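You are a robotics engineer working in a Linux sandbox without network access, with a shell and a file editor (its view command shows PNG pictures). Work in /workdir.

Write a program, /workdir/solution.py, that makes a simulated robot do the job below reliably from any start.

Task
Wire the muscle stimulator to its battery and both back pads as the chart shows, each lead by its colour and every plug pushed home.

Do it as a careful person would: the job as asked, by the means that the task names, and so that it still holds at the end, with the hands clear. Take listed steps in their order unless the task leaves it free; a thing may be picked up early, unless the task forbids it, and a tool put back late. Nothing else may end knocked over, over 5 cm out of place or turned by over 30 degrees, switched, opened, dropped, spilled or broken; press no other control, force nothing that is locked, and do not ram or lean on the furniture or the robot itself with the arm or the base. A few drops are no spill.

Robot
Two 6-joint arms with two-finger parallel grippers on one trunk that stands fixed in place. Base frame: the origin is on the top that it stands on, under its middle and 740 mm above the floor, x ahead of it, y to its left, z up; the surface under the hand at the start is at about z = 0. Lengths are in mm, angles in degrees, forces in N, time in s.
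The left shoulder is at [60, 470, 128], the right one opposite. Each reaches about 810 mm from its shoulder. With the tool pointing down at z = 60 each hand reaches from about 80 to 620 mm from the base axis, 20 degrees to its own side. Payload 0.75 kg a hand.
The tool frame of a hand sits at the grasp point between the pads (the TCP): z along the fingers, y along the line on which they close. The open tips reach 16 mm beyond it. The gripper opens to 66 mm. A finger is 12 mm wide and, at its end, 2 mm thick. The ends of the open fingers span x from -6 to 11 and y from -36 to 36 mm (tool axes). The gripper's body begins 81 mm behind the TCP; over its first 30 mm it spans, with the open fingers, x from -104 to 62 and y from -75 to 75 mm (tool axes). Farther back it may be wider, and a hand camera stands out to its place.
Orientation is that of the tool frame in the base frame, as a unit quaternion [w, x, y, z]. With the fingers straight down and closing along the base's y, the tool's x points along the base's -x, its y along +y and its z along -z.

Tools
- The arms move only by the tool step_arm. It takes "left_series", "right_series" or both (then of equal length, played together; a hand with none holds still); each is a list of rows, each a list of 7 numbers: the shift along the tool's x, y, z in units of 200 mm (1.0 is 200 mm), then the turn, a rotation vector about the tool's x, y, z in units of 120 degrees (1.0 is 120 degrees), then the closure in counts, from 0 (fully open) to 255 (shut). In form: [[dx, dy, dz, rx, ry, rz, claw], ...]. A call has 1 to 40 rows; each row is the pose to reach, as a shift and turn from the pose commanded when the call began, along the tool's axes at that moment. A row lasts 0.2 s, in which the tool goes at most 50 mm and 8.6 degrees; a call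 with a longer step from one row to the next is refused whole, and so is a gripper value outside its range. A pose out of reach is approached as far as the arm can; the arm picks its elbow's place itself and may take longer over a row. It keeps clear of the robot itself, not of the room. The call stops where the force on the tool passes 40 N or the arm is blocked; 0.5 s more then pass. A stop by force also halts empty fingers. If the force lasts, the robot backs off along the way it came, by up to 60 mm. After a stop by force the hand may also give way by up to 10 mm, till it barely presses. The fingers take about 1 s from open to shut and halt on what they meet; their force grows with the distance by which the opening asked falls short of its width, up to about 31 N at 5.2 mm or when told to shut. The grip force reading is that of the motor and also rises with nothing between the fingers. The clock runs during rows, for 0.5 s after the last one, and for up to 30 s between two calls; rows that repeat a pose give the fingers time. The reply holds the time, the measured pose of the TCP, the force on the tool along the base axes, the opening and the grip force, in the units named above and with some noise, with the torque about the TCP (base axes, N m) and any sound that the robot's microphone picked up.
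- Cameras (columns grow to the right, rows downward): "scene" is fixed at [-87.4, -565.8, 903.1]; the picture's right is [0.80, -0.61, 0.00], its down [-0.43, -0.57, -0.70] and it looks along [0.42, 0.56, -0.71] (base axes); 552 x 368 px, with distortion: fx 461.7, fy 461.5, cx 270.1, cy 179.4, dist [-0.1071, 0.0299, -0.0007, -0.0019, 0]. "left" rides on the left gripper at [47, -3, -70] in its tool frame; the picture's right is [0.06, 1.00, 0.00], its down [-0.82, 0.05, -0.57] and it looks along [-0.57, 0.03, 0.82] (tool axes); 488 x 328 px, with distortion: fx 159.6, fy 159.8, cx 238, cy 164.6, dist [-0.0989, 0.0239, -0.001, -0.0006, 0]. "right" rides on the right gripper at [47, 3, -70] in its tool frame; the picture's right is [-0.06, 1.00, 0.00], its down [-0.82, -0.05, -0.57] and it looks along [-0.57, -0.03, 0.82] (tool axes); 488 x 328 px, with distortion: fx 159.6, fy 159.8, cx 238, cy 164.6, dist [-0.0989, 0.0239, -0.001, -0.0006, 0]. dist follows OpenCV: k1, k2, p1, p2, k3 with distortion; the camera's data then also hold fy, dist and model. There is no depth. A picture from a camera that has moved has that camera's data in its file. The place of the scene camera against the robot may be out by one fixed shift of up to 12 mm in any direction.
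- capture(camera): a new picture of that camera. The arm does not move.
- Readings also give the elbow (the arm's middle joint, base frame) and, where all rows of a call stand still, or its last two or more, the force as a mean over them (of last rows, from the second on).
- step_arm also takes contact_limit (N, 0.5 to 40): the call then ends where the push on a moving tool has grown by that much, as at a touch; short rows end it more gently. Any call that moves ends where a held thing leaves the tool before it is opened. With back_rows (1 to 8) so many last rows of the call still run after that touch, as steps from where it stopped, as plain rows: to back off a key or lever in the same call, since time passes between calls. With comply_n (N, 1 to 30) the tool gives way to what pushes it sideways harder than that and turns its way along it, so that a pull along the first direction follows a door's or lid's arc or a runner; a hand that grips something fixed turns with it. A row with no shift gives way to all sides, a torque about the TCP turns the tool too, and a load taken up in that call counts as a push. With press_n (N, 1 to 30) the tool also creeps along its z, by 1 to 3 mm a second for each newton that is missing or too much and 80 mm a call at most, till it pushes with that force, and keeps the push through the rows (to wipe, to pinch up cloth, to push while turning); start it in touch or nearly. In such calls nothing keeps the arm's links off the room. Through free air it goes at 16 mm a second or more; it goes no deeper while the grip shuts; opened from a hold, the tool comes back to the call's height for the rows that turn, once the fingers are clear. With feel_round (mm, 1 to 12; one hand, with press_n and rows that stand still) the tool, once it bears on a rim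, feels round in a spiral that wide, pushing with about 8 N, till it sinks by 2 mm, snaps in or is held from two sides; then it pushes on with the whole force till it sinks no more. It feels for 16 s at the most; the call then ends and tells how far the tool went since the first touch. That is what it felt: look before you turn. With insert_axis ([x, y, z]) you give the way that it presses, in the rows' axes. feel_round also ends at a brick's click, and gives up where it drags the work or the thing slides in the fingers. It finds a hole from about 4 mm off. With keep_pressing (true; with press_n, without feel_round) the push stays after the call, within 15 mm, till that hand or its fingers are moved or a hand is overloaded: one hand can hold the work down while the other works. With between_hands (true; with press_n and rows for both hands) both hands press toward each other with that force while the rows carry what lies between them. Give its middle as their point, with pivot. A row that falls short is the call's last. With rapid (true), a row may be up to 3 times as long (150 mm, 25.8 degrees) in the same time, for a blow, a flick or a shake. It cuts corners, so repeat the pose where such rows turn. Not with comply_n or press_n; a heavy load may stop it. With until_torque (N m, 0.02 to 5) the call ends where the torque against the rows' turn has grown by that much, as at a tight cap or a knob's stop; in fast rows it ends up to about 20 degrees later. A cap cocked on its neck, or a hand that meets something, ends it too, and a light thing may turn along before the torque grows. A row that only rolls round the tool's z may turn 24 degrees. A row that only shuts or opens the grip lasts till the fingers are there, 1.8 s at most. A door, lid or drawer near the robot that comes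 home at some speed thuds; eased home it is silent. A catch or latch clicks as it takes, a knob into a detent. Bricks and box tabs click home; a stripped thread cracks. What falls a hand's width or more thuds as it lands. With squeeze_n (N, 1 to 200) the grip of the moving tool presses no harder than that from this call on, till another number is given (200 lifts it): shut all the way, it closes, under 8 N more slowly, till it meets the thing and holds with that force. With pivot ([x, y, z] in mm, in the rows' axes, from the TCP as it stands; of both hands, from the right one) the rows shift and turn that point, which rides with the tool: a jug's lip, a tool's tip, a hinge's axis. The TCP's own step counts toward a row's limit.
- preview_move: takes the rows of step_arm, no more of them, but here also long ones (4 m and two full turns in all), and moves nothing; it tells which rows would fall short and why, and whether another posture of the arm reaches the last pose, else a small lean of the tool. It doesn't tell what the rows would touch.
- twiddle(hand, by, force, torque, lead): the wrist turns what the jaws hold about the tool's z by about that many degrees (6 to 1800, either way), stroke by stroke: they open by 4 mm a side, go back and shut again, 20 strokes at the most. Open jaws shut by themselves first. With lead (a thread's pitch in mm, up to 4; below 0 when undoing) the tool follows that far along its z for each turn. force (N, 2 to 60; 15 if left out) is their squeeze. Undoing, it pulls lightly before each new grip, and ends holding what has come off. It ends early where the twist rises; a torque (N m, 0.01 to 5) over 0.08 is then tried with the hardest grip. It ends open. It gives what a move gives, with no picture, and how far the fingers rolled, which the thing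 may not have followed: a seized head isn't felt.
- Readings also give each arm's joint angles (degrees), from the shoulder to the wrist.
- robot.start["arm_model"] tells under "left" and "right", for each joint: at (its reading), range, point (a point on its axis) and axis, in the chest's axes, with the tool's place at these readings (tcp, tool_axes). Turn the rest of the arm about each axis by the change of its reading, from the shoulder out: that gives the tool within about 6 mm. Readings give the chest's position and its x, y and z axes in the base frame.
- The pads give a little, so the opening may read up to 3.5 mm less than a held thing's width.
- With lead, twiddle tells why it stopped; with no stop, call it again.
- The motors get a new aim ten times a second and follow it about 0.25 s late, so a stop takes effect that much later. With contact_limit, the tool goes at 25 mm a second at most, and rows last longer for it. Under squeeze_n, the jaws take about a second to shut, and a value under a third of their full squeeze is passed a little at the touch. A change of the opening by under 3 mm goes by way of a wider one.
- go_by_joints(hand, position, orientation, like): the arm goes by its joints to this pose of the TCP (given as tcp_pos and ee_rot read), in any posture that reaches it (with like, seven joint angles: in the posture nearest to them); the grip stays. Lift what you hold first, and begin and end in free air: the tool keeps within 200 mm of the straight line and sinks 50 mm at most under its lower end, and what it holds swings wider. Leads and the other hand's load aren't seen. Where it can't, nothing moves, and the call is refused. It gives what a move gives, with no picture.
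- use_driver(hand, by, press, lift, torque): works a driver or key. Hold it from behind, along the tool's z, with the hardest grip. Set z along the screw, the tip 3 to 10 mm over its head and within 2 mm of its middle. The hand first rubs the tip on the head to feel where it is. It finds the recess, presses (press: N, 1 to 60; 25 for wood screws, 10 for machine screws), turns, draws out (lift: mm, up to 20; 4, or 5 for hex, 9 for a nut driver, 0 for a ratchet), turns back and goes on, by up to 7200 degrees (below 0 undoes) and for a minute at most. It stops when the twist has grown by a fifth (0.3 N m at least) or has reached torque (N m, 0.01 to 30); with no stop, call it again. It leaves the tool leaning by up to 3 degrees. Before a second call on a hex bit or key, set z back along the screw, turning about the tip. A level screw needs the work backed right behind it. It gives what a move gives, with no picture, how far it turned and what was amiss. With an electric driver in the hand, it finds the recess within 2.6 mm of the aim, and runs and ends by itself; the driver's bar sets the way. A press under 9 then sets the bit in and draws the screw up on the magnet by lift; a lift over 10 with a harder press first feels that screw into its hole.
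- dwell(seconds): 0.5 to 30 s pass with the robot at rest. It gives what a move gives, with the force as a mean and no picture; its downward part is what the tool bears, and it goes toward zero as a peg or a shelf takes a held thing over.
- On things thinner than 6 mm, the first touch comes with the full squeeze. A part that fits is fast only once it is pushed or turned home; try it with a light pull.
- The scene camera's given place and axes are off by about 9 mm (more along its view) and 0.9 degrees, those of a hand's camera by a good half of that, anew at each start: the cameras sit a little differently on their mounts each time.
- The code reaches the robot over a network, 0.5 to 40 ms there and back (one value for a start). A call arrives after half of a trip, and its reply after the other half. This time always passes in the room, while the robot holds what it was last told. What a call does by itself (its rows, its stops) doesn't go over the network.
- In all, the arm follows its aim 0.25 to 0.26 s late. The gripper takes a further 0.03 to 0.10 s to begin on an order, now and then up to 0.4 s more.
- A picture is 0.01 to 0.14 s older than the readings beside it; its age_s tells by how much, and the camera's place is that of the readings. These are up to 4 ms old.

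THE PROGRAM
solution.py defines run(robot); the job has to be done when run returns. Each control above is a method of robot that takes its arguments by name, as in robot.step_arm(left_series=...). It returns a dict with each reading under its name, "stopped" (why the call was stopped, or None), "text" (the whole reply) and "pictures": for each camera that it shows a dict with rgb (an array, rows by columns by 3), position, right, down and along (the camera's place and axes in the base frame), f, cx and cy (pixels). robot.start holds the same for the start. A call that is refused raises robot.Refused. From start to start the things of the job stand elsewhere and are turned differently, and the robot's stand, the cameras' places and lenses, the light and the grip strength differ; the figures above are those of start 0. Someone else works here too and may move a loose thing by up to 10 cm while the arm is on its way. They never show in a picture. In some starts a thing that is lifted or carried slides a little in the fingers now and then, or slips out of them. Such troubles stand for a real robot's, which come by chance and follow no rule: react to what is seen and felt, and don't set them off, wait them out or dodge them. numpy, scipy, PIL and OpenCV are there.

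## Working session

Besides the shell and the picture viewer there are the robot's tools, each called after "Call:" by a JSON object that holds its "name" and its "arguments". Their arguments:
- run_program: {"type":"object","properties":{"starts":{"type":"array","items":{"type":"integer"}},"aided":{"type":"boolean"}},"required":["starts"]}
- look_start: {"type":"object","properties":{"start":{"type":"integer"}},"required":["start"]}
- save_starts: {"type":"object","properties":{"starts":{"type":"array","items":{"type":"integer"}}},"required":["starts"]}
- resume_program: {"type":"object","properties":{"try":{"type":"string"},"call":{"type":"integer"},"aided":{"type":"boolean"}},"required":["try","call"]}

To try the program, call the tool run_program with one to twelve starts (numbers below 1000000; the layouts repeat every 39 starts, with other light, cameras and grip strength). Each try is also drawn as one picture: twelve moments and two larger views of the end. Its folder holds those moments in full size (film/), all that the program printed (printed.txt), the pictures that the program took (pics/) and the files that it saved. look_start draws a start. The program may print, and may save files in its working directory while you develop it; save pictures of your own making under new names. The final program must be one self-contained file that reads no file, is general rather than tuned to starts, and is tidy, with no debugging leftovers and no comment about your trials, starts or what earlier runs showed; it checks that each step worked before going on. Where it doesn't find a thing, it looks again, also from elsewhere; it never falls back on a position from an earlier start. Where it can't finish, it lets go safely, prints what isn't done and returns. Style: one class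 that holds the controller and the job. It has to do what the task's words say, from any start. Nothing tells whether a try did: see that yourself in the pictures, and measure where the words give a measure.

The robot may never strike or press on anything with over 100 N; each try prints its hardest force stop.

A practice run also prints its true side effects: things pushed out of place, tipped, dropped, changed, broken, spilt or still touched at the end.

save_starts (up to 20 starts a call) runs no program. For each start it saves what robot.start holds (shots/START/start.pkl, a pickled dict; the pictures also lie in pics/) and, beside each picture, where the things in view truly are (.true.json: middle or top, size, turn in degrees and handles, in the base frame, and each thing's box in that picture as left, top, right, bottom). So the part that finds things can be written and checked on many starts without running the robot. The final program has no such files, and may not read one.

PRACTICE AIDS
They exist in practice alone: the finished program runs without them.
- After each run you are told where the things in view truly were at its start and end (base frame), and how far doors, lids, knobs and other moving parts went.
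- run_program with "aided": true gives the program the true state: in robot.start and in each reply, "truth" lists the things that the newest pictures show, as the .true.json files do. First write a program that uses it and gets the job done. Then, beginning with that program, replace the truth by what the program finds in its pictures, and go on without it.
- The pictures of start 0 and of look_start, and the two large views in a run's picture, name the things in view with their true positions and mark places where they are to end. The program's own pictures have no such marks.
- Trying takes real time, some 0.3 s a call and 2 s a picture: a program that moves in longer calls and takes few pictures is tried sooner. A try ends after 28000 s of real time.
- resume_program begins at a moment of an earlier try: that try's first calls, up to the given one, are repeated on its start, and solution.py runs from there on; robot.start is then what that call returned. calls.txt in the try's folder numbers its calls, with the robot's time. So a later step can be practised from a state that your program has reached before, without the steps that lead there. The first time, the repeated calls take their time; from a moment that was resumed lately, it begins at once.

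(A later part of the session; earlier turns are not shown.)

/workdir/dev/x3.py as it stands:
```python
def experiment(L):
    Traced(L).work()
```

```bash
cd /workdir; wc -l src/*.py dev/harness.py dev/x3.py; cat mk.sh; cat src/a_head.py src/b_geom.py
```

```text
   94 src/a_head.py
  107 src/b_geom.py
  173 src/c_arm.py
  312 src/d_see.py
  129 src/e_plugs.py
  300 src/f_hand.py
  212 src/g_job.py
   84 dev/harness.py
    2 dev/x3.py
 1413 total
#!/bin/bash
cd /workdir; cat src/[a-y]_*.py dev/harness.py dev/$1.py > solution.py; cat src/[a-y]_*.py > dev/sol.py; python3 -c "import ast;ast.parse(open('solution.py').read())"
"""Wires the muscle stimulator to its battery and both back pads as the chart shows.

Lengths are in mm and angles in radians unless a name or a docstring says degrees.
A pose is a 4 x 4 matrix in the base frame.
"""
import itertools
from types import SimpleNamespace as Record

import cv2
import numpy as np
from scipy.ndimage import gaussian_filter1d, map_coordinates
from scipy.optimize import linear_sum_assignment

DEG = np.pi / 180
JOINTS = [0, 1, 3, 4, 5, 6]
UP = np.array([0.0, 0.0, 1.0])
TABLE = 3.5

# The soft joints: stiffness (N m / rad), the band in which friction holds them, and the
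# sag of shoulder and elbow for each mm that the wrist stands out from them.
STIFFNESS = np.array([43.0, 265.0, 227.0, 10.4, 37.0, 10.4])
FRICTION = np.array([0.3, 0.5, 0.45, 0.2, 0.18, 0.22]) * DEG
SAG = np.array([0.0, 0.0017, 0.0020, 0.0, 0.0, 0.0]) * DEG

ARM_REACH, HAND_LENGTH, TRUNK_RADIUS = 582.0, 200.0, 45.0

# Stations of the left hand as (x, y, z, heading, pitch), the angles in degrees.
REST = (290, 420, 210, 0, 0)
SCAN_STATIONS = np.array([(350, 380, 190, 0, 18), (270, 380, 190, 0, 8), (240, 380, 190, 0, -12),
                          (240, 130, 190, 0, -12), (270, 130, 190, 0, 8), (350, 130, 190, 0, 18)])
TRAVEL_HEIGHT, HOVER, TIP_GAP = 112.0, 70.0, 1.5
GRIP_PITCH, GRIP_OPENING, PUSH_FORCE = 15, 28.0, 11.0

# The devices: half width, height of the front, and of a hump behind it.
DEVICES = {"left pad": (75, 70, 26), "battery": (35, 80, 0), "stimulator": (125, 85, 0), "right pad": (75, 70, 26)}
SOCKET_HEIGHT = 40.0
LABEL_RISE = 17.7
# Each socket: its device, its place along the front, and its place across the chart.
SOCKETS = {
    "A": ("left pad", -30, -172.0), "B": ("left pad", 30, -137.6),
    "OUT": ("battery", 0, -80.0), "POWER": ("stimulator", -96, -29.7),
    "1": ("stimulator", -48, -2.6), "2": ("stimulator", 0, 24.7),
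    "3": ("stimulator", 48, 52.0), "4": ("stimulator", 96, 78.8),
    "C": ("right pad", -30, 134.7), "D": ("right pad", 30, 169.0),
}
CHART_FOOT, CHART_LEAN, CHART_SETBACK = 102.5, 29.3 * DEG, 118.0
CHART_LABEL_ROW, CHART_WIRE_ROWS = 228.8, (177, 181, 199)
CHART_SQUARES = [(-184.2, 83.0), (-184.2, 53.0), (-184.2, 23.0), (17.3, 83.0), (17.3, 53.0)]

# The printed characters as strokes (x, y, x, y, ...), 14 units high.
GLYPHS = {
    "1": [(-3.5, 3.5, .5, 5.9, .5, -6), (-3.4, -6, 4.1, -6)],
    "2": [(-3.6, 3.5, -2.7, 5.5, 0, 6.2, 2.6, 5.4, 3.2, 3.2, 2.1, .9, -2.4, -3, -3.7, -5.9, 3.7, -5.9)],
    "3": [(-3.5, 3.9, -2.4, 5.7, 0, 6.2, 2.3, 5.5, 2.9, 3.4, 1.7, 1, -.7, .3),
          (-.7, .3, 2.1, -.4, 3.5, -3, 2.6, -5.4, 0, -6.1, -2.7, -5.5, -3.8, -3.7)],
    "4": [(2.1, -6, 2.1, 5.9, 1.4, 5.9, -4.5, -3, 4.3, -3)],
    "A": [(-5.5, -6, -.6, 5.8, .4, 5.8, 5.3, -6), (-3.5, -2.4, 3.3, -2.4)],
    "B": [(.4, .2, 3.7, -.8, 4.8, -3, 3.8, -5.3, .9, -6, -4.7, -6, -4.7, 5.9),
          (-4.7, 5.9, .4, 5.9, 3, 5.3, 3.7, 3.4, 2.7, 1.2, .4, .2, -4.7, .2)],
    "C": [(4.6, 3.9, 2.7, 5.5, .3, 6.1, -2.5, 5.3, -4.5, 3, -5.3, 0),
          (4.6, -3.9, 2.7, -5.5, .3, -6.1, -2.5, -5.3, -4.5, -3, -5.3, 0)],
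    "D": [(-4.6, -5.9, -4.6, 5.9, -.5, 5.9, 3, 4.7, 4.9, .2, 3.1, -4.5, -.3, -5.9, -4.6, -5.9)],
    "O": [(0, 6.1, 2.8, 5.3, 4.8, 3, 5.6, 0, 4.8, -3, 2.8, -5.3, 0, -6.1),
          (0, 6.1, -2.8, 5.3, -4.8, 3, -5.6, 0, -4.8, -3, -2.8, -5.3, 0, -6.1)],
    "U": [(-4.7, 6, -4.7, -2, -3.6, -5, 0, -6.1, 3.6, -5, 4.7, -2, 4.7, 6)],
    "T": [(-5, 5.9, 5, 5.9), (0, 5.9, 0, -5.9)],
}
OUT_LETTERS = {"O": -11.8, "U": 1.4, "T": 13.1}
STAMP_SCALE = 4

# Edges of a finger's outline as (x, out from the opening, z) in the tool frame.
FINGER_EDGES = np.array([
    [(14.7, 15.1, -15.1), (8.6, 2.3, 14.6)], [(7.4, 0.1, 15.8), (-0.8, -0.1, 15.3)],
    [(-2.0, 0.1, 13.5), (-23.2, 6.1, -45.2)], [(-18.4, 7.8, -60.7), (-18.5, 7.8, -62.9)],
    [(8.3, 5.2, -32.8), (10.4, 5.9, -42.6)], [(11.6, 6.3, -44.9), (17.6, 6.8, -51.2)],
    [(16.0, 7.8, -56.0), (7.5, 7.8, -56.0)]])
FINGER_CORNERS = np.array([
    (-2, 0, 16), (8.6, 0, 16), (8.6, 2.3, 15), (-25, 6.2, -50), (-19, 7.8, -81), (19, 6, -38),
    (27, 7, -50), (19, 25, -38), (22, 31, -50), (-25, 31, -52), (20, 36, -70), (-19, 36, -81)])
BODY = np.array([(x, y, -81) for x in (-35, 0, 35) for y in (-75, -50, 50, 75)]
                + [(x, y, z) for x, z in ((-104, -81), (-70, -81), (45, -62), (65, -70)) for y in (-25, 25)])
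FULL_OPENING = 66.0

# The leads' colours as log(red / green) and log(blue / green), taken against the table's.
TINTS = {"yellow": (0.35, -1.21), "blue": (-0.25, 0.43), "black": (0.18, -0.11),
         "red": (1.14, -0.17), "green": (-0.57, -0.66)}
# A plug's frame sits in the middle of its barrel, with x along the pin.
PLUG_RADIUS, HALF_BARREL = 8.0, 14.0
PIN_LENGTH = {**dict.fromkeys(TINTS, 14.0), "black": 10.0}
# Barrel, sleeve and the start of the cable, each as rings of points.
PLUG_PARTS = [
    np.array([(along, radius * np.cos(angle), radius * np.sin(angle))
              for along, radius in rings for angle in np.arange(0, 360, 15) * DEG])
    for rings in ([(13.7, 8), (-12.7, 8), (-14, 6.7)], [(-10, 5.5), (-24, 3.1)], [(-20, 2.1), (-33, 2.1)])]


class Wiring:
    """The controller and the job."""

    class Setback(Exception):
        """A step did not work out."""

    def __init__(self, robot):
        self.robot = robot
        self.reading = robot.start
        self.left, self.right = self.arms = [self.make_arm("left", 1), self.make_arm("right", -1)]
        self.marks = self.make_marks()
        self.places = {}
        self.wiring = {}
        self.plugs = []
        self.filled, self.home = set(), set()
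        self.snapped = False
        self.scans = 0

    # ------------------------------------------------------------------ geometry

    @staticmethod
    def turn(vector):
        return cv2.Rodrigues(np.array(vector, float))[0]

    @staticmethod
    def turn_vector(rotation):
        skew = np.array([rotation[2, 1] - rotation[1, 2], rotation[0, 2] - rotation[2, 0],
                         rotation[1, 0] - rotation[0, 1]]) / 2
        if np.linalg.norm(skew) < 1e-3 and np.trace(rotation) > 0:
            return skew
        return cv2.Rodrigues(np.array(rotation))[0].ravel()

    @staticmethod
    def pose(position, rotation):
        matrix = np.eye(4)
        matrix[:3, :3], matrix[:3, 3] = rotation, position
        return matrix

    @staticmethod
    def frame(*axes):
        """The rotation that is nearest to these three axes."""
        u, _, v = np.linalg.svd(np.column_stack(axes))
        return u @ v

    @staticmethod
    def apply(pose, points):
        return np.asarray(points, float) @ pose[:3, :3].T + pose[:3, 3]

    @staticmethod
    def within(pose, points):
        return (np.asarray(points, float) - pose[:3, 3]) @ pose[:3, :3]

    @staticmethod
    def shifted(pose, shift):
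        result = pose.copy()
        result[:3, 3] += shift
        return result

    @staticmethod
    def ahead(heading):
        return np.array([np.cos(heading), np.sin(heading), 0.0])

    def attitude(self, heading=0.0, pitch=0.0, roll=0.0):
        """Fingers down, pitched forward, rolled to the left and headed that way (degrees)."""
        return (self.turn([0, 0, heading * DEG]) @ self.turn([roll * DEG, 0, 0])
                @ self.turn([0, -pitch * DEG, 0]) @ np.diag([-1.0, 1.0, -1.0]))

    def difference(self, start, end):
        return np.r_[end[:3, 3] - start[:3, 3], self.turn_vector(end[:3, :3] @ start[:3, :3].T)]

    def between(self, start, end, step, step_degrees):
        """Evenly spaced poses from after start up to end."""
        change = self.difference(start, end)
        count = int(max(np.linalg.norm(change[:3]) / step,
                        np.linalg.norm(change[3:]) / DEG / step_degrees)) + 1
        return [self.pose(start[:3, 3] + part * change[:3], self.turn(part * change[3:]) @ start[:3, :3])
                for part in np.arange(1, count + 1) / count]

    @staticmethod
    def fit(unknowns, terms, rounds=6, nudge=1e-5):
        """Robust least squares, in place.

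        unknowns: (array, its expected value, its spread). terms: (function that gives errors
        in units of their spread, the arrays on which it depends).
        """
        ends = np.cumsum([len(array) for array, _, _ in unknowns])
        slots = {id(array): range(end - len(array), end) for (array, _, _), end in zip(unknowns, ends)}
        prior = np.concatenate([np.ones(len(array)) / np.square(spread) for array, _, spread in unknowns])
        for _ in range(rounds):
            normal = np.diag(prior)
            slope = prior * np.concatenate([array - mean for array, mean, _ in unknowns])
            for function, arrays in terms:
                error, columns, index = function(), [], []
                for array in arrays:
                    for k, slot in enumerate(slots.get(id(array), ())):
                        array[k] += nudge
                        columns.append((function() - error) / nudge)
                        array[k] -= nudge
                        index.append(slot)
                weighted = np.array(columns) / (1 + (error / 2.5) ** 2)
                normal[np.ix_(index, index)] += weighted @ np.array(columns).T
                slope[index] += weighted @ error
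            step = np.linalg.solve(normal, slope)
            for array, _, _ in unknowns:
                array -= step[slots[id(array)]]
```

```bash
cd /workdir; cat src/c_arm.py src/d_see.py
```

```text
    # ------------------------------------------------------------------ the arms

    def make_arm(self, side, sign):
        """An arm's model. Its true joint angles are the readings plus offset plus drift."""
        start = self.robot.start
        model, picture = start["arm_model"][side], start["pictures"][side]
        chest = np.round(start["chest position"])
        axes = np.array(model["axis"], float)[JOINTS]
        home = self.pose(model["tcp"] + chest, self.frame(*model["tool_axes"]))
        mount = np.linalg.inv(home) @ self.told_camera(picture)
        return Record(
            side=side, sign=sign, home=home, home_angles=np.array(model["at"])[JOINTS] * DEG,
            axes=axes / np.linalg.norm(axes, axis=1, keepdims=True),
            points=np.array(model["point"])[JOINTS] + chest, limits=np.array(model["range"])[JOINTS] * DEG,
            offset=np.zeros(6), drift=np.zeros(6), told_mount=mount, mount_error=np.zeros(6),
            command=home, command_known=False, opening=FULL_OPENING, bias=np.zeros(6), friction=FRICTION.copy(),
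            sense=np.zeros(6), wanted=None, lens=self.make_lens(picture), held=None)

    def chain(self, arm, angles):
        """The tool's pose, and each joint's axis and a point on it."""
        rotation, shift = np.eye(3), np.zeros(3)
        axes, points = np.empty((6, 3)), np.empty((6, 3))
        for k, change in enumerate(angles - arm.home_angles):
            axes[k], points[k] = rotation @ arm.axes[k], rotation @ arm.points[k] + shift
            rotation = rotation @ self.turn(arm.axes[k] * change)
            shift = points[k] - rotation @ arm.points[k]
        return self.pose(shift, rotation) @ arm.home, axes, points

    def forward(self, arm, angles):
        return self.chain(arm, angles)[0]

    def inverse(self, arm, pose, seed=None):
        """The joint angles for a pose, or None if it is out of reach."""
        if seed is None:
            out = pose[:2, 3] - arm.points[0, :2]
            bearing = np.arctan2(out[1], out[0])
            twist = (np.arctan2(-pose[0, 1], pose[1, 1]) - bearing + np.pi) % (2 * np.pi) - np.pi
            seed = np.array([-arm.sign * bearing, 0.2, 1.6, 0.0, 1.3, arm.sign * twist])
        angles = np.array(seed, float)
        for _ in range(30):
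            reached, axes, points = self.chain(arm, angles)
            jacobian = np.vstack([np.cross(axes, reached[:3, 3] - points).T, axes.T])
            step = np.linalg.lstsq(jacobian, self.difference(reached, pose), rcond=None)[0]
            size = np.abs(step).max()
            angles += step * 0.4 / max(size, 0.4)
            if size < 1e-4:
                inside = (angles > arm.limits[:, 0] + 3 * DEG) & (angles < arm.limits[:, 1] - 3 * DEG)
                return angles if inside.all() else None
        return None

    def read_angles(self, arm):
        """The joint readings, refined by the finer reading of the tool's place."""
        angles = np.array(self.reading[arm.side + "_joint angles"])[JOINTS] * DEG
        pose, axes, points = self.chain(arm, angles)
        jacobian = np.cross(axes, pose[:3, 3] - points).T
        error = self.reading[arm.side + "_tcp_pos"] - pose[:3, 3]
        return angles + jacobian.T @ np.linalg.solve(jacobian @ jacobian.T + 200.0 ** 2 * np.eye(3), error)

    def angles(self, arm):
        return self.read_angles(arm) + arm.offset + arm.drift

    def tool(self, arm):
        return self.forward(arm, self.angles(arm))

    def mount(self, arm):
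        """The camera's pose in the tool frame."""
        return self.pose(arm.told_mount[:3, 3] + arm.mount_error[:3],
                         self.turn(arm.mount_error[3:]) @ arm.told_mount[:3, :3])

    def sag(self, arm, angles):
        _, axes, points = self.chain(arm, angles)
        return -SAG * np.cross(axes, points[4] - points)[:, 2]

    def width(self, arm):
        return self.reading[arm.side + "_gripper_width"]

    def rows(self, arm, poses):
        claw = float(np.clip(255 * (1 - arm.opening / FULL_OPENING), 0, 255))
        steps = [np.linalg.inv(arm.command) @ pose for pose in poses]
        return [np.r_[step[:3, 3] / 200, self.turn_vector(step[:3, :3]) / (120 * DEG), claw].tolist() for step in steps]

    def send(self, commands, hold=0):
        """Plays (arm, commanded poses) pairs together. False if the robot stopped on the way."""
        tracks = []
        for arm, poses in commands:
            track = [arm.command]
            for pose in poses:
                track += self.between(track[-1], pose, 48, 8.2)
            tracks.append((arm, track[1:]))
        count = max(len(track) for _, track in tracks) + hold
        for first in range(0, count, 20):
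            series = {}
            for arm, track in tracks:
                part = [track[min(k, len(track) - 1)] for k in range(first, min(first + 20, count))]
                series[arm.side + "_series"] = self.rows(arm, part)
                arm.command = part[-1]
            self.reading = self.robot.step_arm(**series)
            self.snapped |= "snap" in self.reading["text"]
            if self.reading["stopped"]:
                for arm, _ in tracks:
                    arm.command, arm.command_known = self.forward(arm, self.read_angles(arm)), False
                return False
        return True

    def command_for(self, arm, angles, torques=0.0):
        """The pose to command so that the joints stand at these angles and exert these torques."""
        lead = arm.bias + arm.friction * arm.sense - self.sag(arm, angles) + torques / STIFFNESS
        return self.forward(arm, angles - arm.offset - arm.drift + lead)

    def plan(self, arm, goals, step=35.0, step_degrees=7.0):
        """Commands that lead the true tool straight through the goals, turning it as its joints allow."""
        angles, commands = self.angles(arm), []
        for goal in goals:
            first, last = angles, self.inverse(arm, goal)
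            if last is None:
                continue
            start = self.forward(arm, first)[:3, 3]
            count = int(max(np.linalg.norm(goal[:3, 3] - start) / step,
                            abs(last - first).max() / DEG / step_degrees)) + 1
            for part in np.arange(1, count + 1) / count:
                seed = first + part * (last - first)
                pose = self.pose(start + part * (goal[:3, 3] - start), self.forward(arm, seed)[:3, :3])
                wanted = self.inverse(arm, pose, seed)
                wanted = seed if wanted is None else wanted
                arm.sense = np.clip(arm.sense + (wanted - angles) / (0.05 * DEG), -1, 1)
                angles = wanted
                commands.append(self.command_for(arm, angles))
        arm.wanted = angles
        return arm, commands or [arm.command]

    def travel(self, plans, free=True):
        """Plays the plans. In free air, what each joint falls short teaches its sag and friction."""
        arrived = self.send(plans)
        for arm, _ in plans if arrived and free else []:
            short = np.clip(arm.wanted - self.angles(arm), -0.4 * DEG, 0.4 * DEG)
            arm.bias += 0.35 * short
            arm.friction = np.clip(arm.friction + 0.15 * short * arm.sense, 0.3 * FRICTION, 2 * FRICTION)
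        return arrived

    def move(self, arm, *goals, step=35.0, free=True):
        return self.travel([self.plan(arm, goals, step)], free)

    def levers(self, arm, point):
        """How far, in m, a point that rides with the tool goes for a radian of each joint."""
        _, axes, points = self.chain(arm, self.angles(arm))
        return np.cross(axes, point - points) / 1000

    def exert(self, arm, goal, point, force):
        """Leads the tool to a near goal while it pushes at the point with that force."""
        angles = self.angles(arm)
        wanted = self.inverse(arm, goal, angles)
        wanted = angles if wanted is None else wanted
        arm.sense = np.clip((wanted - angles) / (0.1 * DEG), -1, 1)
        command = self.command_for(arm, wanted, self.levers(arm, point) @ force)
        return self.send([(arm, self.between(arm.command, command, 15, 3))])

    def set_opening(self, arm, opening):
        arm.opening = opening
        return self.send([(arm, [arm.command])], 1)

    def anchor(self, arm):
        """Makes the commanded pose known by naming it outright. The hand must be in free air."""
        rotation = self.turn_vector(arm.command[:3, :3])
        angle = np.linalg.norm(rotation)
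        try:
            self.reading = self.robot.go_by_joints(
                hand=arm.side, position=arm.command[:3, 3].tolist(),
                orientation=np.r_[np.cos(angle / 2), np.sin(angle / 2) * rotation / angle].tolist(),
                like=self.reading[arm.side + "_joint angles"])
            arm.command_known = not self.reading["stopped"]
        except self.robot.Refused:
            arm.command_known = False

    # ------------------------------------------------------------------ the cameras

    def told_camera(self, picture):
        return self.pose(picture["position"], self.frame(picture["right"], picture["down"], picture["along"]))

    @staticmethod
    def make_lens(picture):
        focus = np.array([picture["f"], picture.get("fy", picture["f"])])
        centre = np.array([picture["cx"], picture["cy"]]) - 0.5
        distortion = np.array(picture.get("dist", np.zeros(5)), float)
        rows, columns = picture["rgb"].shape[:2]
        pixels = np.dstack(np.meshgrid(np.arange(columns), np.arange(rows))).astype(float)
        matrix = np.array([[focus[0], 0, centre[0]], [0, focus[1], centre[1]], [0, 0, 1]])
        flat = cv2.undistortPointsIter(pixels.reshape(-1, 1, 2), matrix, distortion, None, None, (3, 40, 1e-6))
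        rays = np.dstack([flat.reshape(rows, columns, 2), np.ones((rows, columns))])
        return Record(focus=focus, centre=centre, distortion=distortion, rays=rays, size=np.array([columns, rows]))

    def project(self, lens, camera, points):
        local = self.within(camera, points)
        depth = np.maximum(local[..., 2], 0.3 * np.hypot(local[..., 0], local[..., 1]) + 1e-6)
        x, y = local[..., 0] / depth, local[..., 1] / depth
        k1, k2, p1, p2, k3 = lens.distortion
        r2 = x * x + y * y
        scale = 1 + r2 * (k1 + r2 * (k2 + r2 * k3))
        return np.stack([x * scale + 2 * p1 * x * y + p2 * (r2 + 2 * x * x),
                         y * scale + p1 * (r2 + 2 * y * y) + 2 * p2 * x * y], -1) * lens.focus + lens.centre

    @staticmethod
    def sample(image, pixels):
        if image.ndim == 3:
            return np.stack([Wiring.sample(image[..., k], pixels) for k in range(image.shape[2])], -1)
        return map_coordinates(image, [pixels[..., 1], pixels[..., 0]], order=1, mode="nearest")

    def camera(self, view):
        arm = view.arm
        return self.forward(arm, view.angles + arm.offset + view.drift) @ self.mount(arm)

    def pixels(self, view, points):
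        return self.project(view.arm.lens, self.camera(view), points)

    def at_height(self, view, pixels, height):
        """Where the rays through these pixels meet a level plane."""
        camera = self.camera(view)
        rays = self.sample(view.arm.lens.rays, np.asarray(pixels, float)) @ camera[:3, :3].T
        return camera[:3, 3] + rays * (height - camera[2, 3]) / np.minimum(rays[..., 2:], -1e-3)

    def flatten(self, view, image, points):
        """The image as it falls on a grid of points."""
        return cv2.remap(image, self.pixels(view, points).astype(np.float32), None, cv2.INTER_LINEAR)

    def look(self, arm):
        rgb = self.robot.capture(camera=arm.side)["pictures"][arm.side]["rgb"].astype(np.float32)
        return Record(arm=arm, rgb=rgb, grey=rgb @ np.float32([0.3, 0.59, 0.11]), width=self.width(arm),
                      angles=self.read_angles(arm), drift=arm.drift.copy(), seen=[])

    def finger_outline(self, arm, mount):
        """Pixels along the edges of the open fingers, and the outward normals there."""
        part = np.linspace(0, 1, 8)[None, :, None]
        points = FINGER_EDGES[:, :1] * (1 - part) + FINGER_EDGES[:, 1:] * part + [0, FULL_OPENING / 2, 0]
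        pixels = self.project(arm.lens, mount, np.stack([points * [1, -1, 1], points[:, ::-1]]))
        along = np.gradient(pixels, axis=2)
        normals = along[..., ::-1] * [1, -1] / np.linalg.norm(along, axis=-1, keepdims=True)
        return pixels.reshape(-1, 2), normals.reshape(-1, 2)

    def calibrate_mount(self, arm, views):
        """Finds how the camera sits from the open fingers, which stand still in all its pictures."""
        mean = np.mean([view.grey for view in views], axis=0)
        level = np.log(mean + 10)

        def contrast(shift):
            pixels, normals = self.finger_outline(arm, self.shifted(arm.told_mount, shift))
            return np.tanh(3 * (self.sample(level, pixels + 4 * normals)
                                - self.sample(level, pixels - 4 * normals))).mean()

        coarse = max(itertools.product(np.arange(-15, 16, 3.0), repeat=3), key=contrast)
        arm.mount_error[:3] = max(np.add(coarse, list(itertools.product(range(-2, 3), repeat=3))), key=contrast)
        for reach in (4.0, 2.5, 1.5):
            pixels, normals = self.finger_outline(arm, self.mount(arm))
            line = pixels[:, None] + np.arange(-reach, reach + 0.01, 0.1)[:, None] * normals[:, None]
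            across = 0.7 * normals[:, None]
            rise = gaussian_filter1d(self.sample(mean, line + across) - self.sample(mean, line - across), 3)
            edge, clear = line[np.arange(len(line)), rise.argmax(1)], rise.max(1) > 6

            def errors():
                return ((self.finger_outline(arm, self.mount(arm))[0] - edge) * normals).sum(1) * clear / 0.3

            self.fit([(arm.mount_error, 0, [6] * 3 + [0.5 * DEG] * 3)], [(errors, [arm.mount_error])])
        return np.mean(clear & (np.abs(errors()) < 3))

    # ------------------------------------------------------------------ devices and chart

    @staticmethod
    def stamp(shapes, size, half):
        """A picture of (shape, shift to the right) pairs, each of that height, on a blank."""
        half = np.array(half) * STAMP_SCALE
        rows, columns = np.indices(2 * half[::-1] + 1)
        image = np.zeros(rows.shape, np.uint8)
        for shape, shift in shapes:
            x, y, unit = columns - half[0], rows - half[1], size * STAMP_SCALE / 14
            if shape in GLYPHS:
                strokes = [np.reshape(stroke, (-1, 2)) * [unit, -unit] + half + [shift * STAMP_SCALE, 0]
                           for stroke in GLYPHS[shape]]
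                cv2.polylines(image, [np.int32(np.round(16 * stroke)) for stroke in strokes],
                              False, 255, int(2.4 * unit), cv2.LINE_AA, 4)
            else:
                distance = np.hypot(x, y) if shape == "dot" else np.maximum(abs(x), abs(y))
                image = np.uint8(255 * np.clip(7 * unit + 0.5 - distance, 0, 1))
        return image.astype(np.float32) / 255

    def make_marks(self):
        """The holes, labels and squares by which devices and chart are located."""
        marks = []

        def add(owner, socket, kind, at, ink, shapes, size, half):
            marks.append(Record(owner=owner, socket=socket, kind=kind, at=np.array([*at, 0.0]),
                                half=np.array(half), image=ink * self.stamp(shapes, size, half)))

        for socket, (owner, along, across) in SOCKETS.items():
            ink, row = -1 if owner == "stimulator" else 1, SOCKET_HEIGHT + LABEL_RISE
            add(owner, socket, "hole", (along, SOCKET_HEIGHT), -1, [("dot", 0)],
                4.6 if socket in GLYPHS else 6.2, (7, 7))
            if socket in GLYPHS:
                add(owner, socket, "label", (along, row), ink, [(socket, 0)], 13, (11, 9))
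                add("chart", socket, "label", (across, CHART_LABEL_ROW), ink, [(socket, 0)], 24, (15, 18))
        for middle in OUT_LETTERS.values():
            add("battery", "OUT", "label", (middle, SOCKET_HEIGHT + LABEL_RISE), 1,
                [(letter, along - middle) for letter, along in OUT_LETTERS.items()], 12, (10, 9))
        for at in CHART_SQUARES:
            add("chart", None, "square", at, -1, [("square", 0)], 21, (15, 16))
        return marks

    def face(self, owner, place=None):
        """The frame of a thing's front: x to the right, y up it, z out of it.

        A place is (x, y, heading) of the middle of the front's lower edge.
        """
        x, y, heading = self.places[owner] if place is None else place
        lean, foot = (CHART_LEAN, CHART_FOOT) if owner == "chart" else (0.0, TABLE)
        ahead = np.array([np.cos(heading), np.sin(heading), 0])
        up, out = np.cos(lean) * UP + np.sin(lean) * ahead, np.sin(lean) * UP - np.cos(lean) * ahead
        return self.pose([x, y, foot], np.column_stack([[ahead[1], -ahead[0], 0], up, out]))

    def socket_place(self, socket):
        """The middle of a socket's mouth, and the direction into it."""
        owner, along, _ = SOCKETS[socket]
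        face = self.face(owner)
        return self.apply(face, [along, SOCKET_HEIGHT, 0]), -face[:3, 2]

    def match_mark(self, view, camera, mark, reach):
        """The pixel of a mark within reach of where it is expected, or None."""
        face, fine = self.face(mark.owner), 4
        steps = [(0, 0, 0), (.5, 0, 0), (0, .5, 0), (-.5, 0, 0), (0, -.5, 0)]
        around = self.project(view.arm.lens, camera, self.apply(face, mark.at + steps))
        affine = (around[1:3] - around[3:]).T
        half = np.ceil(np.abs(affine) @ mark.half).astype(int)
        low = np.round(around[0]).astype(int) - half - reach
        high = low + 2 * (half + reach) + 1
        if (low.min() < 0 or (high > view.arm.lens.size).any()
                or np.linalg.svd(affine, compute_uv=False)[1] * mark.half.min() < 2.6):
            return None
        scale = fine * affine @ np.diag([1, -1]) / STAMP_SCALE

        def draw(image, shift, blur):
            origin = fine * (half + shift) + (fine - 1) / 2 - scale @ mark.half * STAMP_SCALE
            large = cv2.warpAffine(image, np.column_stack([scale, origin]), (fine * (2 * half + 1)).tolist())
            return cv2.resize(cv2.GaussianBlur(large, (0, 0), blur * fine), None,
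                              fx=1 / fine, fy=1 / fine, interpolation=cv2.INTER_AREA)

        region = np.s_[low[1]:high[1], low[0]:high[0]]
        window = view.rgb[region].min(2) if mark.kind == "square" else view.grey[region]
        shift = np.zeros(2)
        inside = draw(np.ones_like(mark.image), shift, 0.1) > 0.5
        model = draw(mark.image, shift, 0.6)
        scores = cv2.matchTemplate(window, model, cv2.TM_CCOEFF_NORMED, mask=inside.astype(np.float32))
        _, best, _, (column, row) = cv2.minMaxLoc(np.nan_to_num(scores, posinf=0, neginf=0))
        if best < 0.7:
            return None
        values = window[row:row + len(model), column:column + model.shape[1]][inside]
        for _ in range(3):
            down, right = np.gradient(model)
            basis = np.column_stack([model[inside], -right[inside], -down[inside],
                                     np.ones(len(values)), *np.nonzero(inside)])
            weights = np.linalg.lstsq(basis, values, rcond=None)[0]
            if weights[0] < 14:
                return None
            shift += 0.85 * np.clip(weights[1:3] / weights[0], -0.7, 0.7)
            model = draw(mark.image, shift, 0.6)
        if np.std(values - basis @ weights) > 0.52 * weights[0] * model[inside].std():
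            return None
        return low + half + [column, row] + shift

    def match_marks(self, view, reach, owners=None):
        camera = self.camera(view)
        marks = [mark for mark in self.marks if mark.owner in (owners or self.places)
                 and not (mark.kind == "hole" and mark.socket in self.filled)]
        found = [(mark, self.match_mark(view, camera, mark, reach)) for mark in marks]
        view.seen = [(mark, pixel) for mark, pixel in found if pixel is not None]

    def search_marks(self, view, groups, owner, distances, rows, span):
        """Seeks groups of marks on upright fronts at any of these distances.

        Gives (score, [(mark, pixel), ...], the owner's rough place) for each group's best match.
        """
        step = 2.0 if owner == "chart" else 1.0
        middle = self.camera(view)[1, 3]
        across, up = np.meshgrid(np.arange(-span, span, step), np.arange(rows[1], rows[0], -step))
        grid = np.dstack([across, up, 0 * up])
        faces = [self.face(owner, (distance, middle, 0.0)) for distance in distances]
        flats = [self.flatten(view, view.grey, self.apply(face, grid)) for face in faces]
        ripple = np.float32(np.indices(up.shape).sum(0) % 2) * 8
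        results = []
        for group in groups:
            low = np.min([mark.at[:2] - mark.half for mark in group], axis=0)
            high = np.max([mark.at[:2] + mark.half for mark in group], axis=0)
            model = np.zeros(np.int32((high - low)[::-1] * STAMP_SCALE) + 2, np.float32)
            for mark in group:
                column, row = np.int32(STAMP_SCALE * (np.abs(mark.at[:2] - [low[0], high[1]]) - mark.half))
                model[row:row + len(mark.image), column:column + mark.image.shape[1]] = mark.image
            stride = int(step * STAMP_SCALE)
            model = cv2.GaussianBlur(model, (0, 0), stride)[::stride, ::stride]
            peaks = [cv2.minMaxLoc(cv2.matchTemplate(flat + ripple, model, cv2.TM_CCOEFF_NORMED)) for flat in flats]
            best = int(np.argmax([peak[1] for peak in peaks]))
            column, row = peaks[best][3]
            origin = grid[row, column] - [low[0], high[1], 0]
            pixels = self.pixels(view, self.apply(faces[best], [origin + mark.at for mark in group]))
            place = np.r_[self.apply(faces[best], origin * [1, 0, 0])[:2], 0.0]
            results.append((peaks[best][1], list(zip(group, pixels)), place))
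        return results

    def search_devices(self, view):
        """Recognises sockets anywhere in a picture; gives the rough places of their devices."""
        groups = [[mark for mark in self.marks if mark.socket == socket and mark.owner != "chart"
                   and not (mark.kind == "hole" and socket in self.filled)]
                  for socket in SOCKETS if socket != "POWER"]
        back = self.camera(view)[0, 3]
        distances = back + np.geomspace(max(300 - back, 70), max(460 - back, 120), 7)
        view.seen, rough = [], []
        for score, pairs, place in sorted(self.search_marks(view, groups, "battery", distances, (0, 115), 240),
                                          key=lambda result: -result[0]):
            taken = any(np.linalg.norm(pixel - other) < 6 for _, pixel in pairs for _, other in view.seen)
            if score > (0.78 if len(pairs) > 1 else 0.86) and not taken:
                view.seen += pairs
                rough.append((pairs[0][0].owner, place))
        return rough

    def search_chart(self, view):
        group = [mark for mark in self.marks if mark.owner == "chart" and mark.socket in ("1", "2", "3", "4")]
        score, pairs, place = self.search_marks(view, [group], "chart", (470, 510, 550, 590), (170, 290), 330)[0]
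        view.seen += pairs if score > 0.75 else []
        return [("chart", place)] if score > 0.75 else []

    def mark_errors(self, view):
        faces = {owner: self.face(owner) for owner in {mark.owner for mark, _ in view.seen}}
        points = [self.apply(faces[mark.owner], mark.at) for mark, _ in view.seen]
        return self.pixels(view, points) - [pixel for _, pixel in view.seen]

    def adjust(self, views, unknowns, spread, rounds=5):
        """Fits the unknowns, and each view's drift, to the marks seen in the views."""
        views = [view for view in views if view.seen]
        terms = [(lambda view=view: self.mark_errors(view).ravel() / spread,
                  [view.drift, view.arm.offset, view.arm.mount_error,
                   *(self.places[owner] for owner in {mark.owner for mark, _ in view.seen})]) for view in views]
        self.fit(unknowns + [(view.drift, 0, 0.15 * DEG) for view in views], terms, rounds)

    def calibrate(self, views):
        """Finds the joints' offsets and the places of devices and chart from these pictures."""
        def adopt(sightings):
            for owner in {owner for owner, _ in sightings}:
                self.places[owner] = np.median([place for name, place in sightings if name == owner], axis=0)

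        def refine(spread):
            places = [(place, place.copy() * [1, 1, 0], [50, 50, 0.2]) for place in self.places.values()]
            self.adjust(views, of_arms + places, spread)

        of_arms = [(arm.offset, 0, np.array([1.5, 1.5, 1.5, 4, 4, 4]) * DEG) for arm in self.arms]
        of_arms += [(arm.mount_error, arm.mount_error.copy(), [0.3] * 3 + [0.2 * DEG] * 3) for arm in self.arms]
        adopt([sighting for view in views for sighting in self.search_devices(view)])
        for spread in (8, 2, 0.7):
            refine(spread)
        adopt([sighting for view in views for sighting in self.search_chart(view)])
        refine(1.5)
        for reach, spread in ((5, 0.4), (3, 0.12)):
            for view in views:
                self.match_marks(view, reach)
            refine(spread)
        good = [mark.owner for view in views if view.seen
                for (mark, _), error in zip(view.seen, self.mark_errors(view)) if np.linalg.norm(error) < 0.5]
        return all(good.count(owner) >= 6 for owner in [*DEVICES, "chart"])

    def station(self, arm, x, y, z, heading=0, pitch=0, roll=0):
        """A pose that is given for the left hand, and mirrored for the right."""
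        return self.pose([x, arm.sign * y, z], self.attitude(arm.sign * heading, pitch, arm.sign * roll))

    def look_from(self, stations):
        """Pictures by both hands from pairs of stations."""
        views = []
        for pair in stations:
            self.send([self.plan(arm, [self.station(arm, *values)]) for arm, values in zip(self.arms, pair)], 2)
            views += [self.look(arm) for arm in self.arms]
        return views

    def survey(self):
        for arm in self.arms:
            self.anchor(arm)
        stations = [(300, 330, 150, -10, 42, 0), (265, 290, 85, 0, 8, 0), (290, 200, 140, -30, 40, 8),
                    (290, 60, 135, 10, 45, -5), (270, 40, 85, 0, 12, -22), (260, 150, 100, 25, 20, 10)]
        views = self.look_from(zip(stations, stations[3:] + stations[:3]))
        for arm in self.arms:
            self.calibrate_mount(arm, [view for view in views if view.arm is arm])
        self.calibrate(views)
        return views
```

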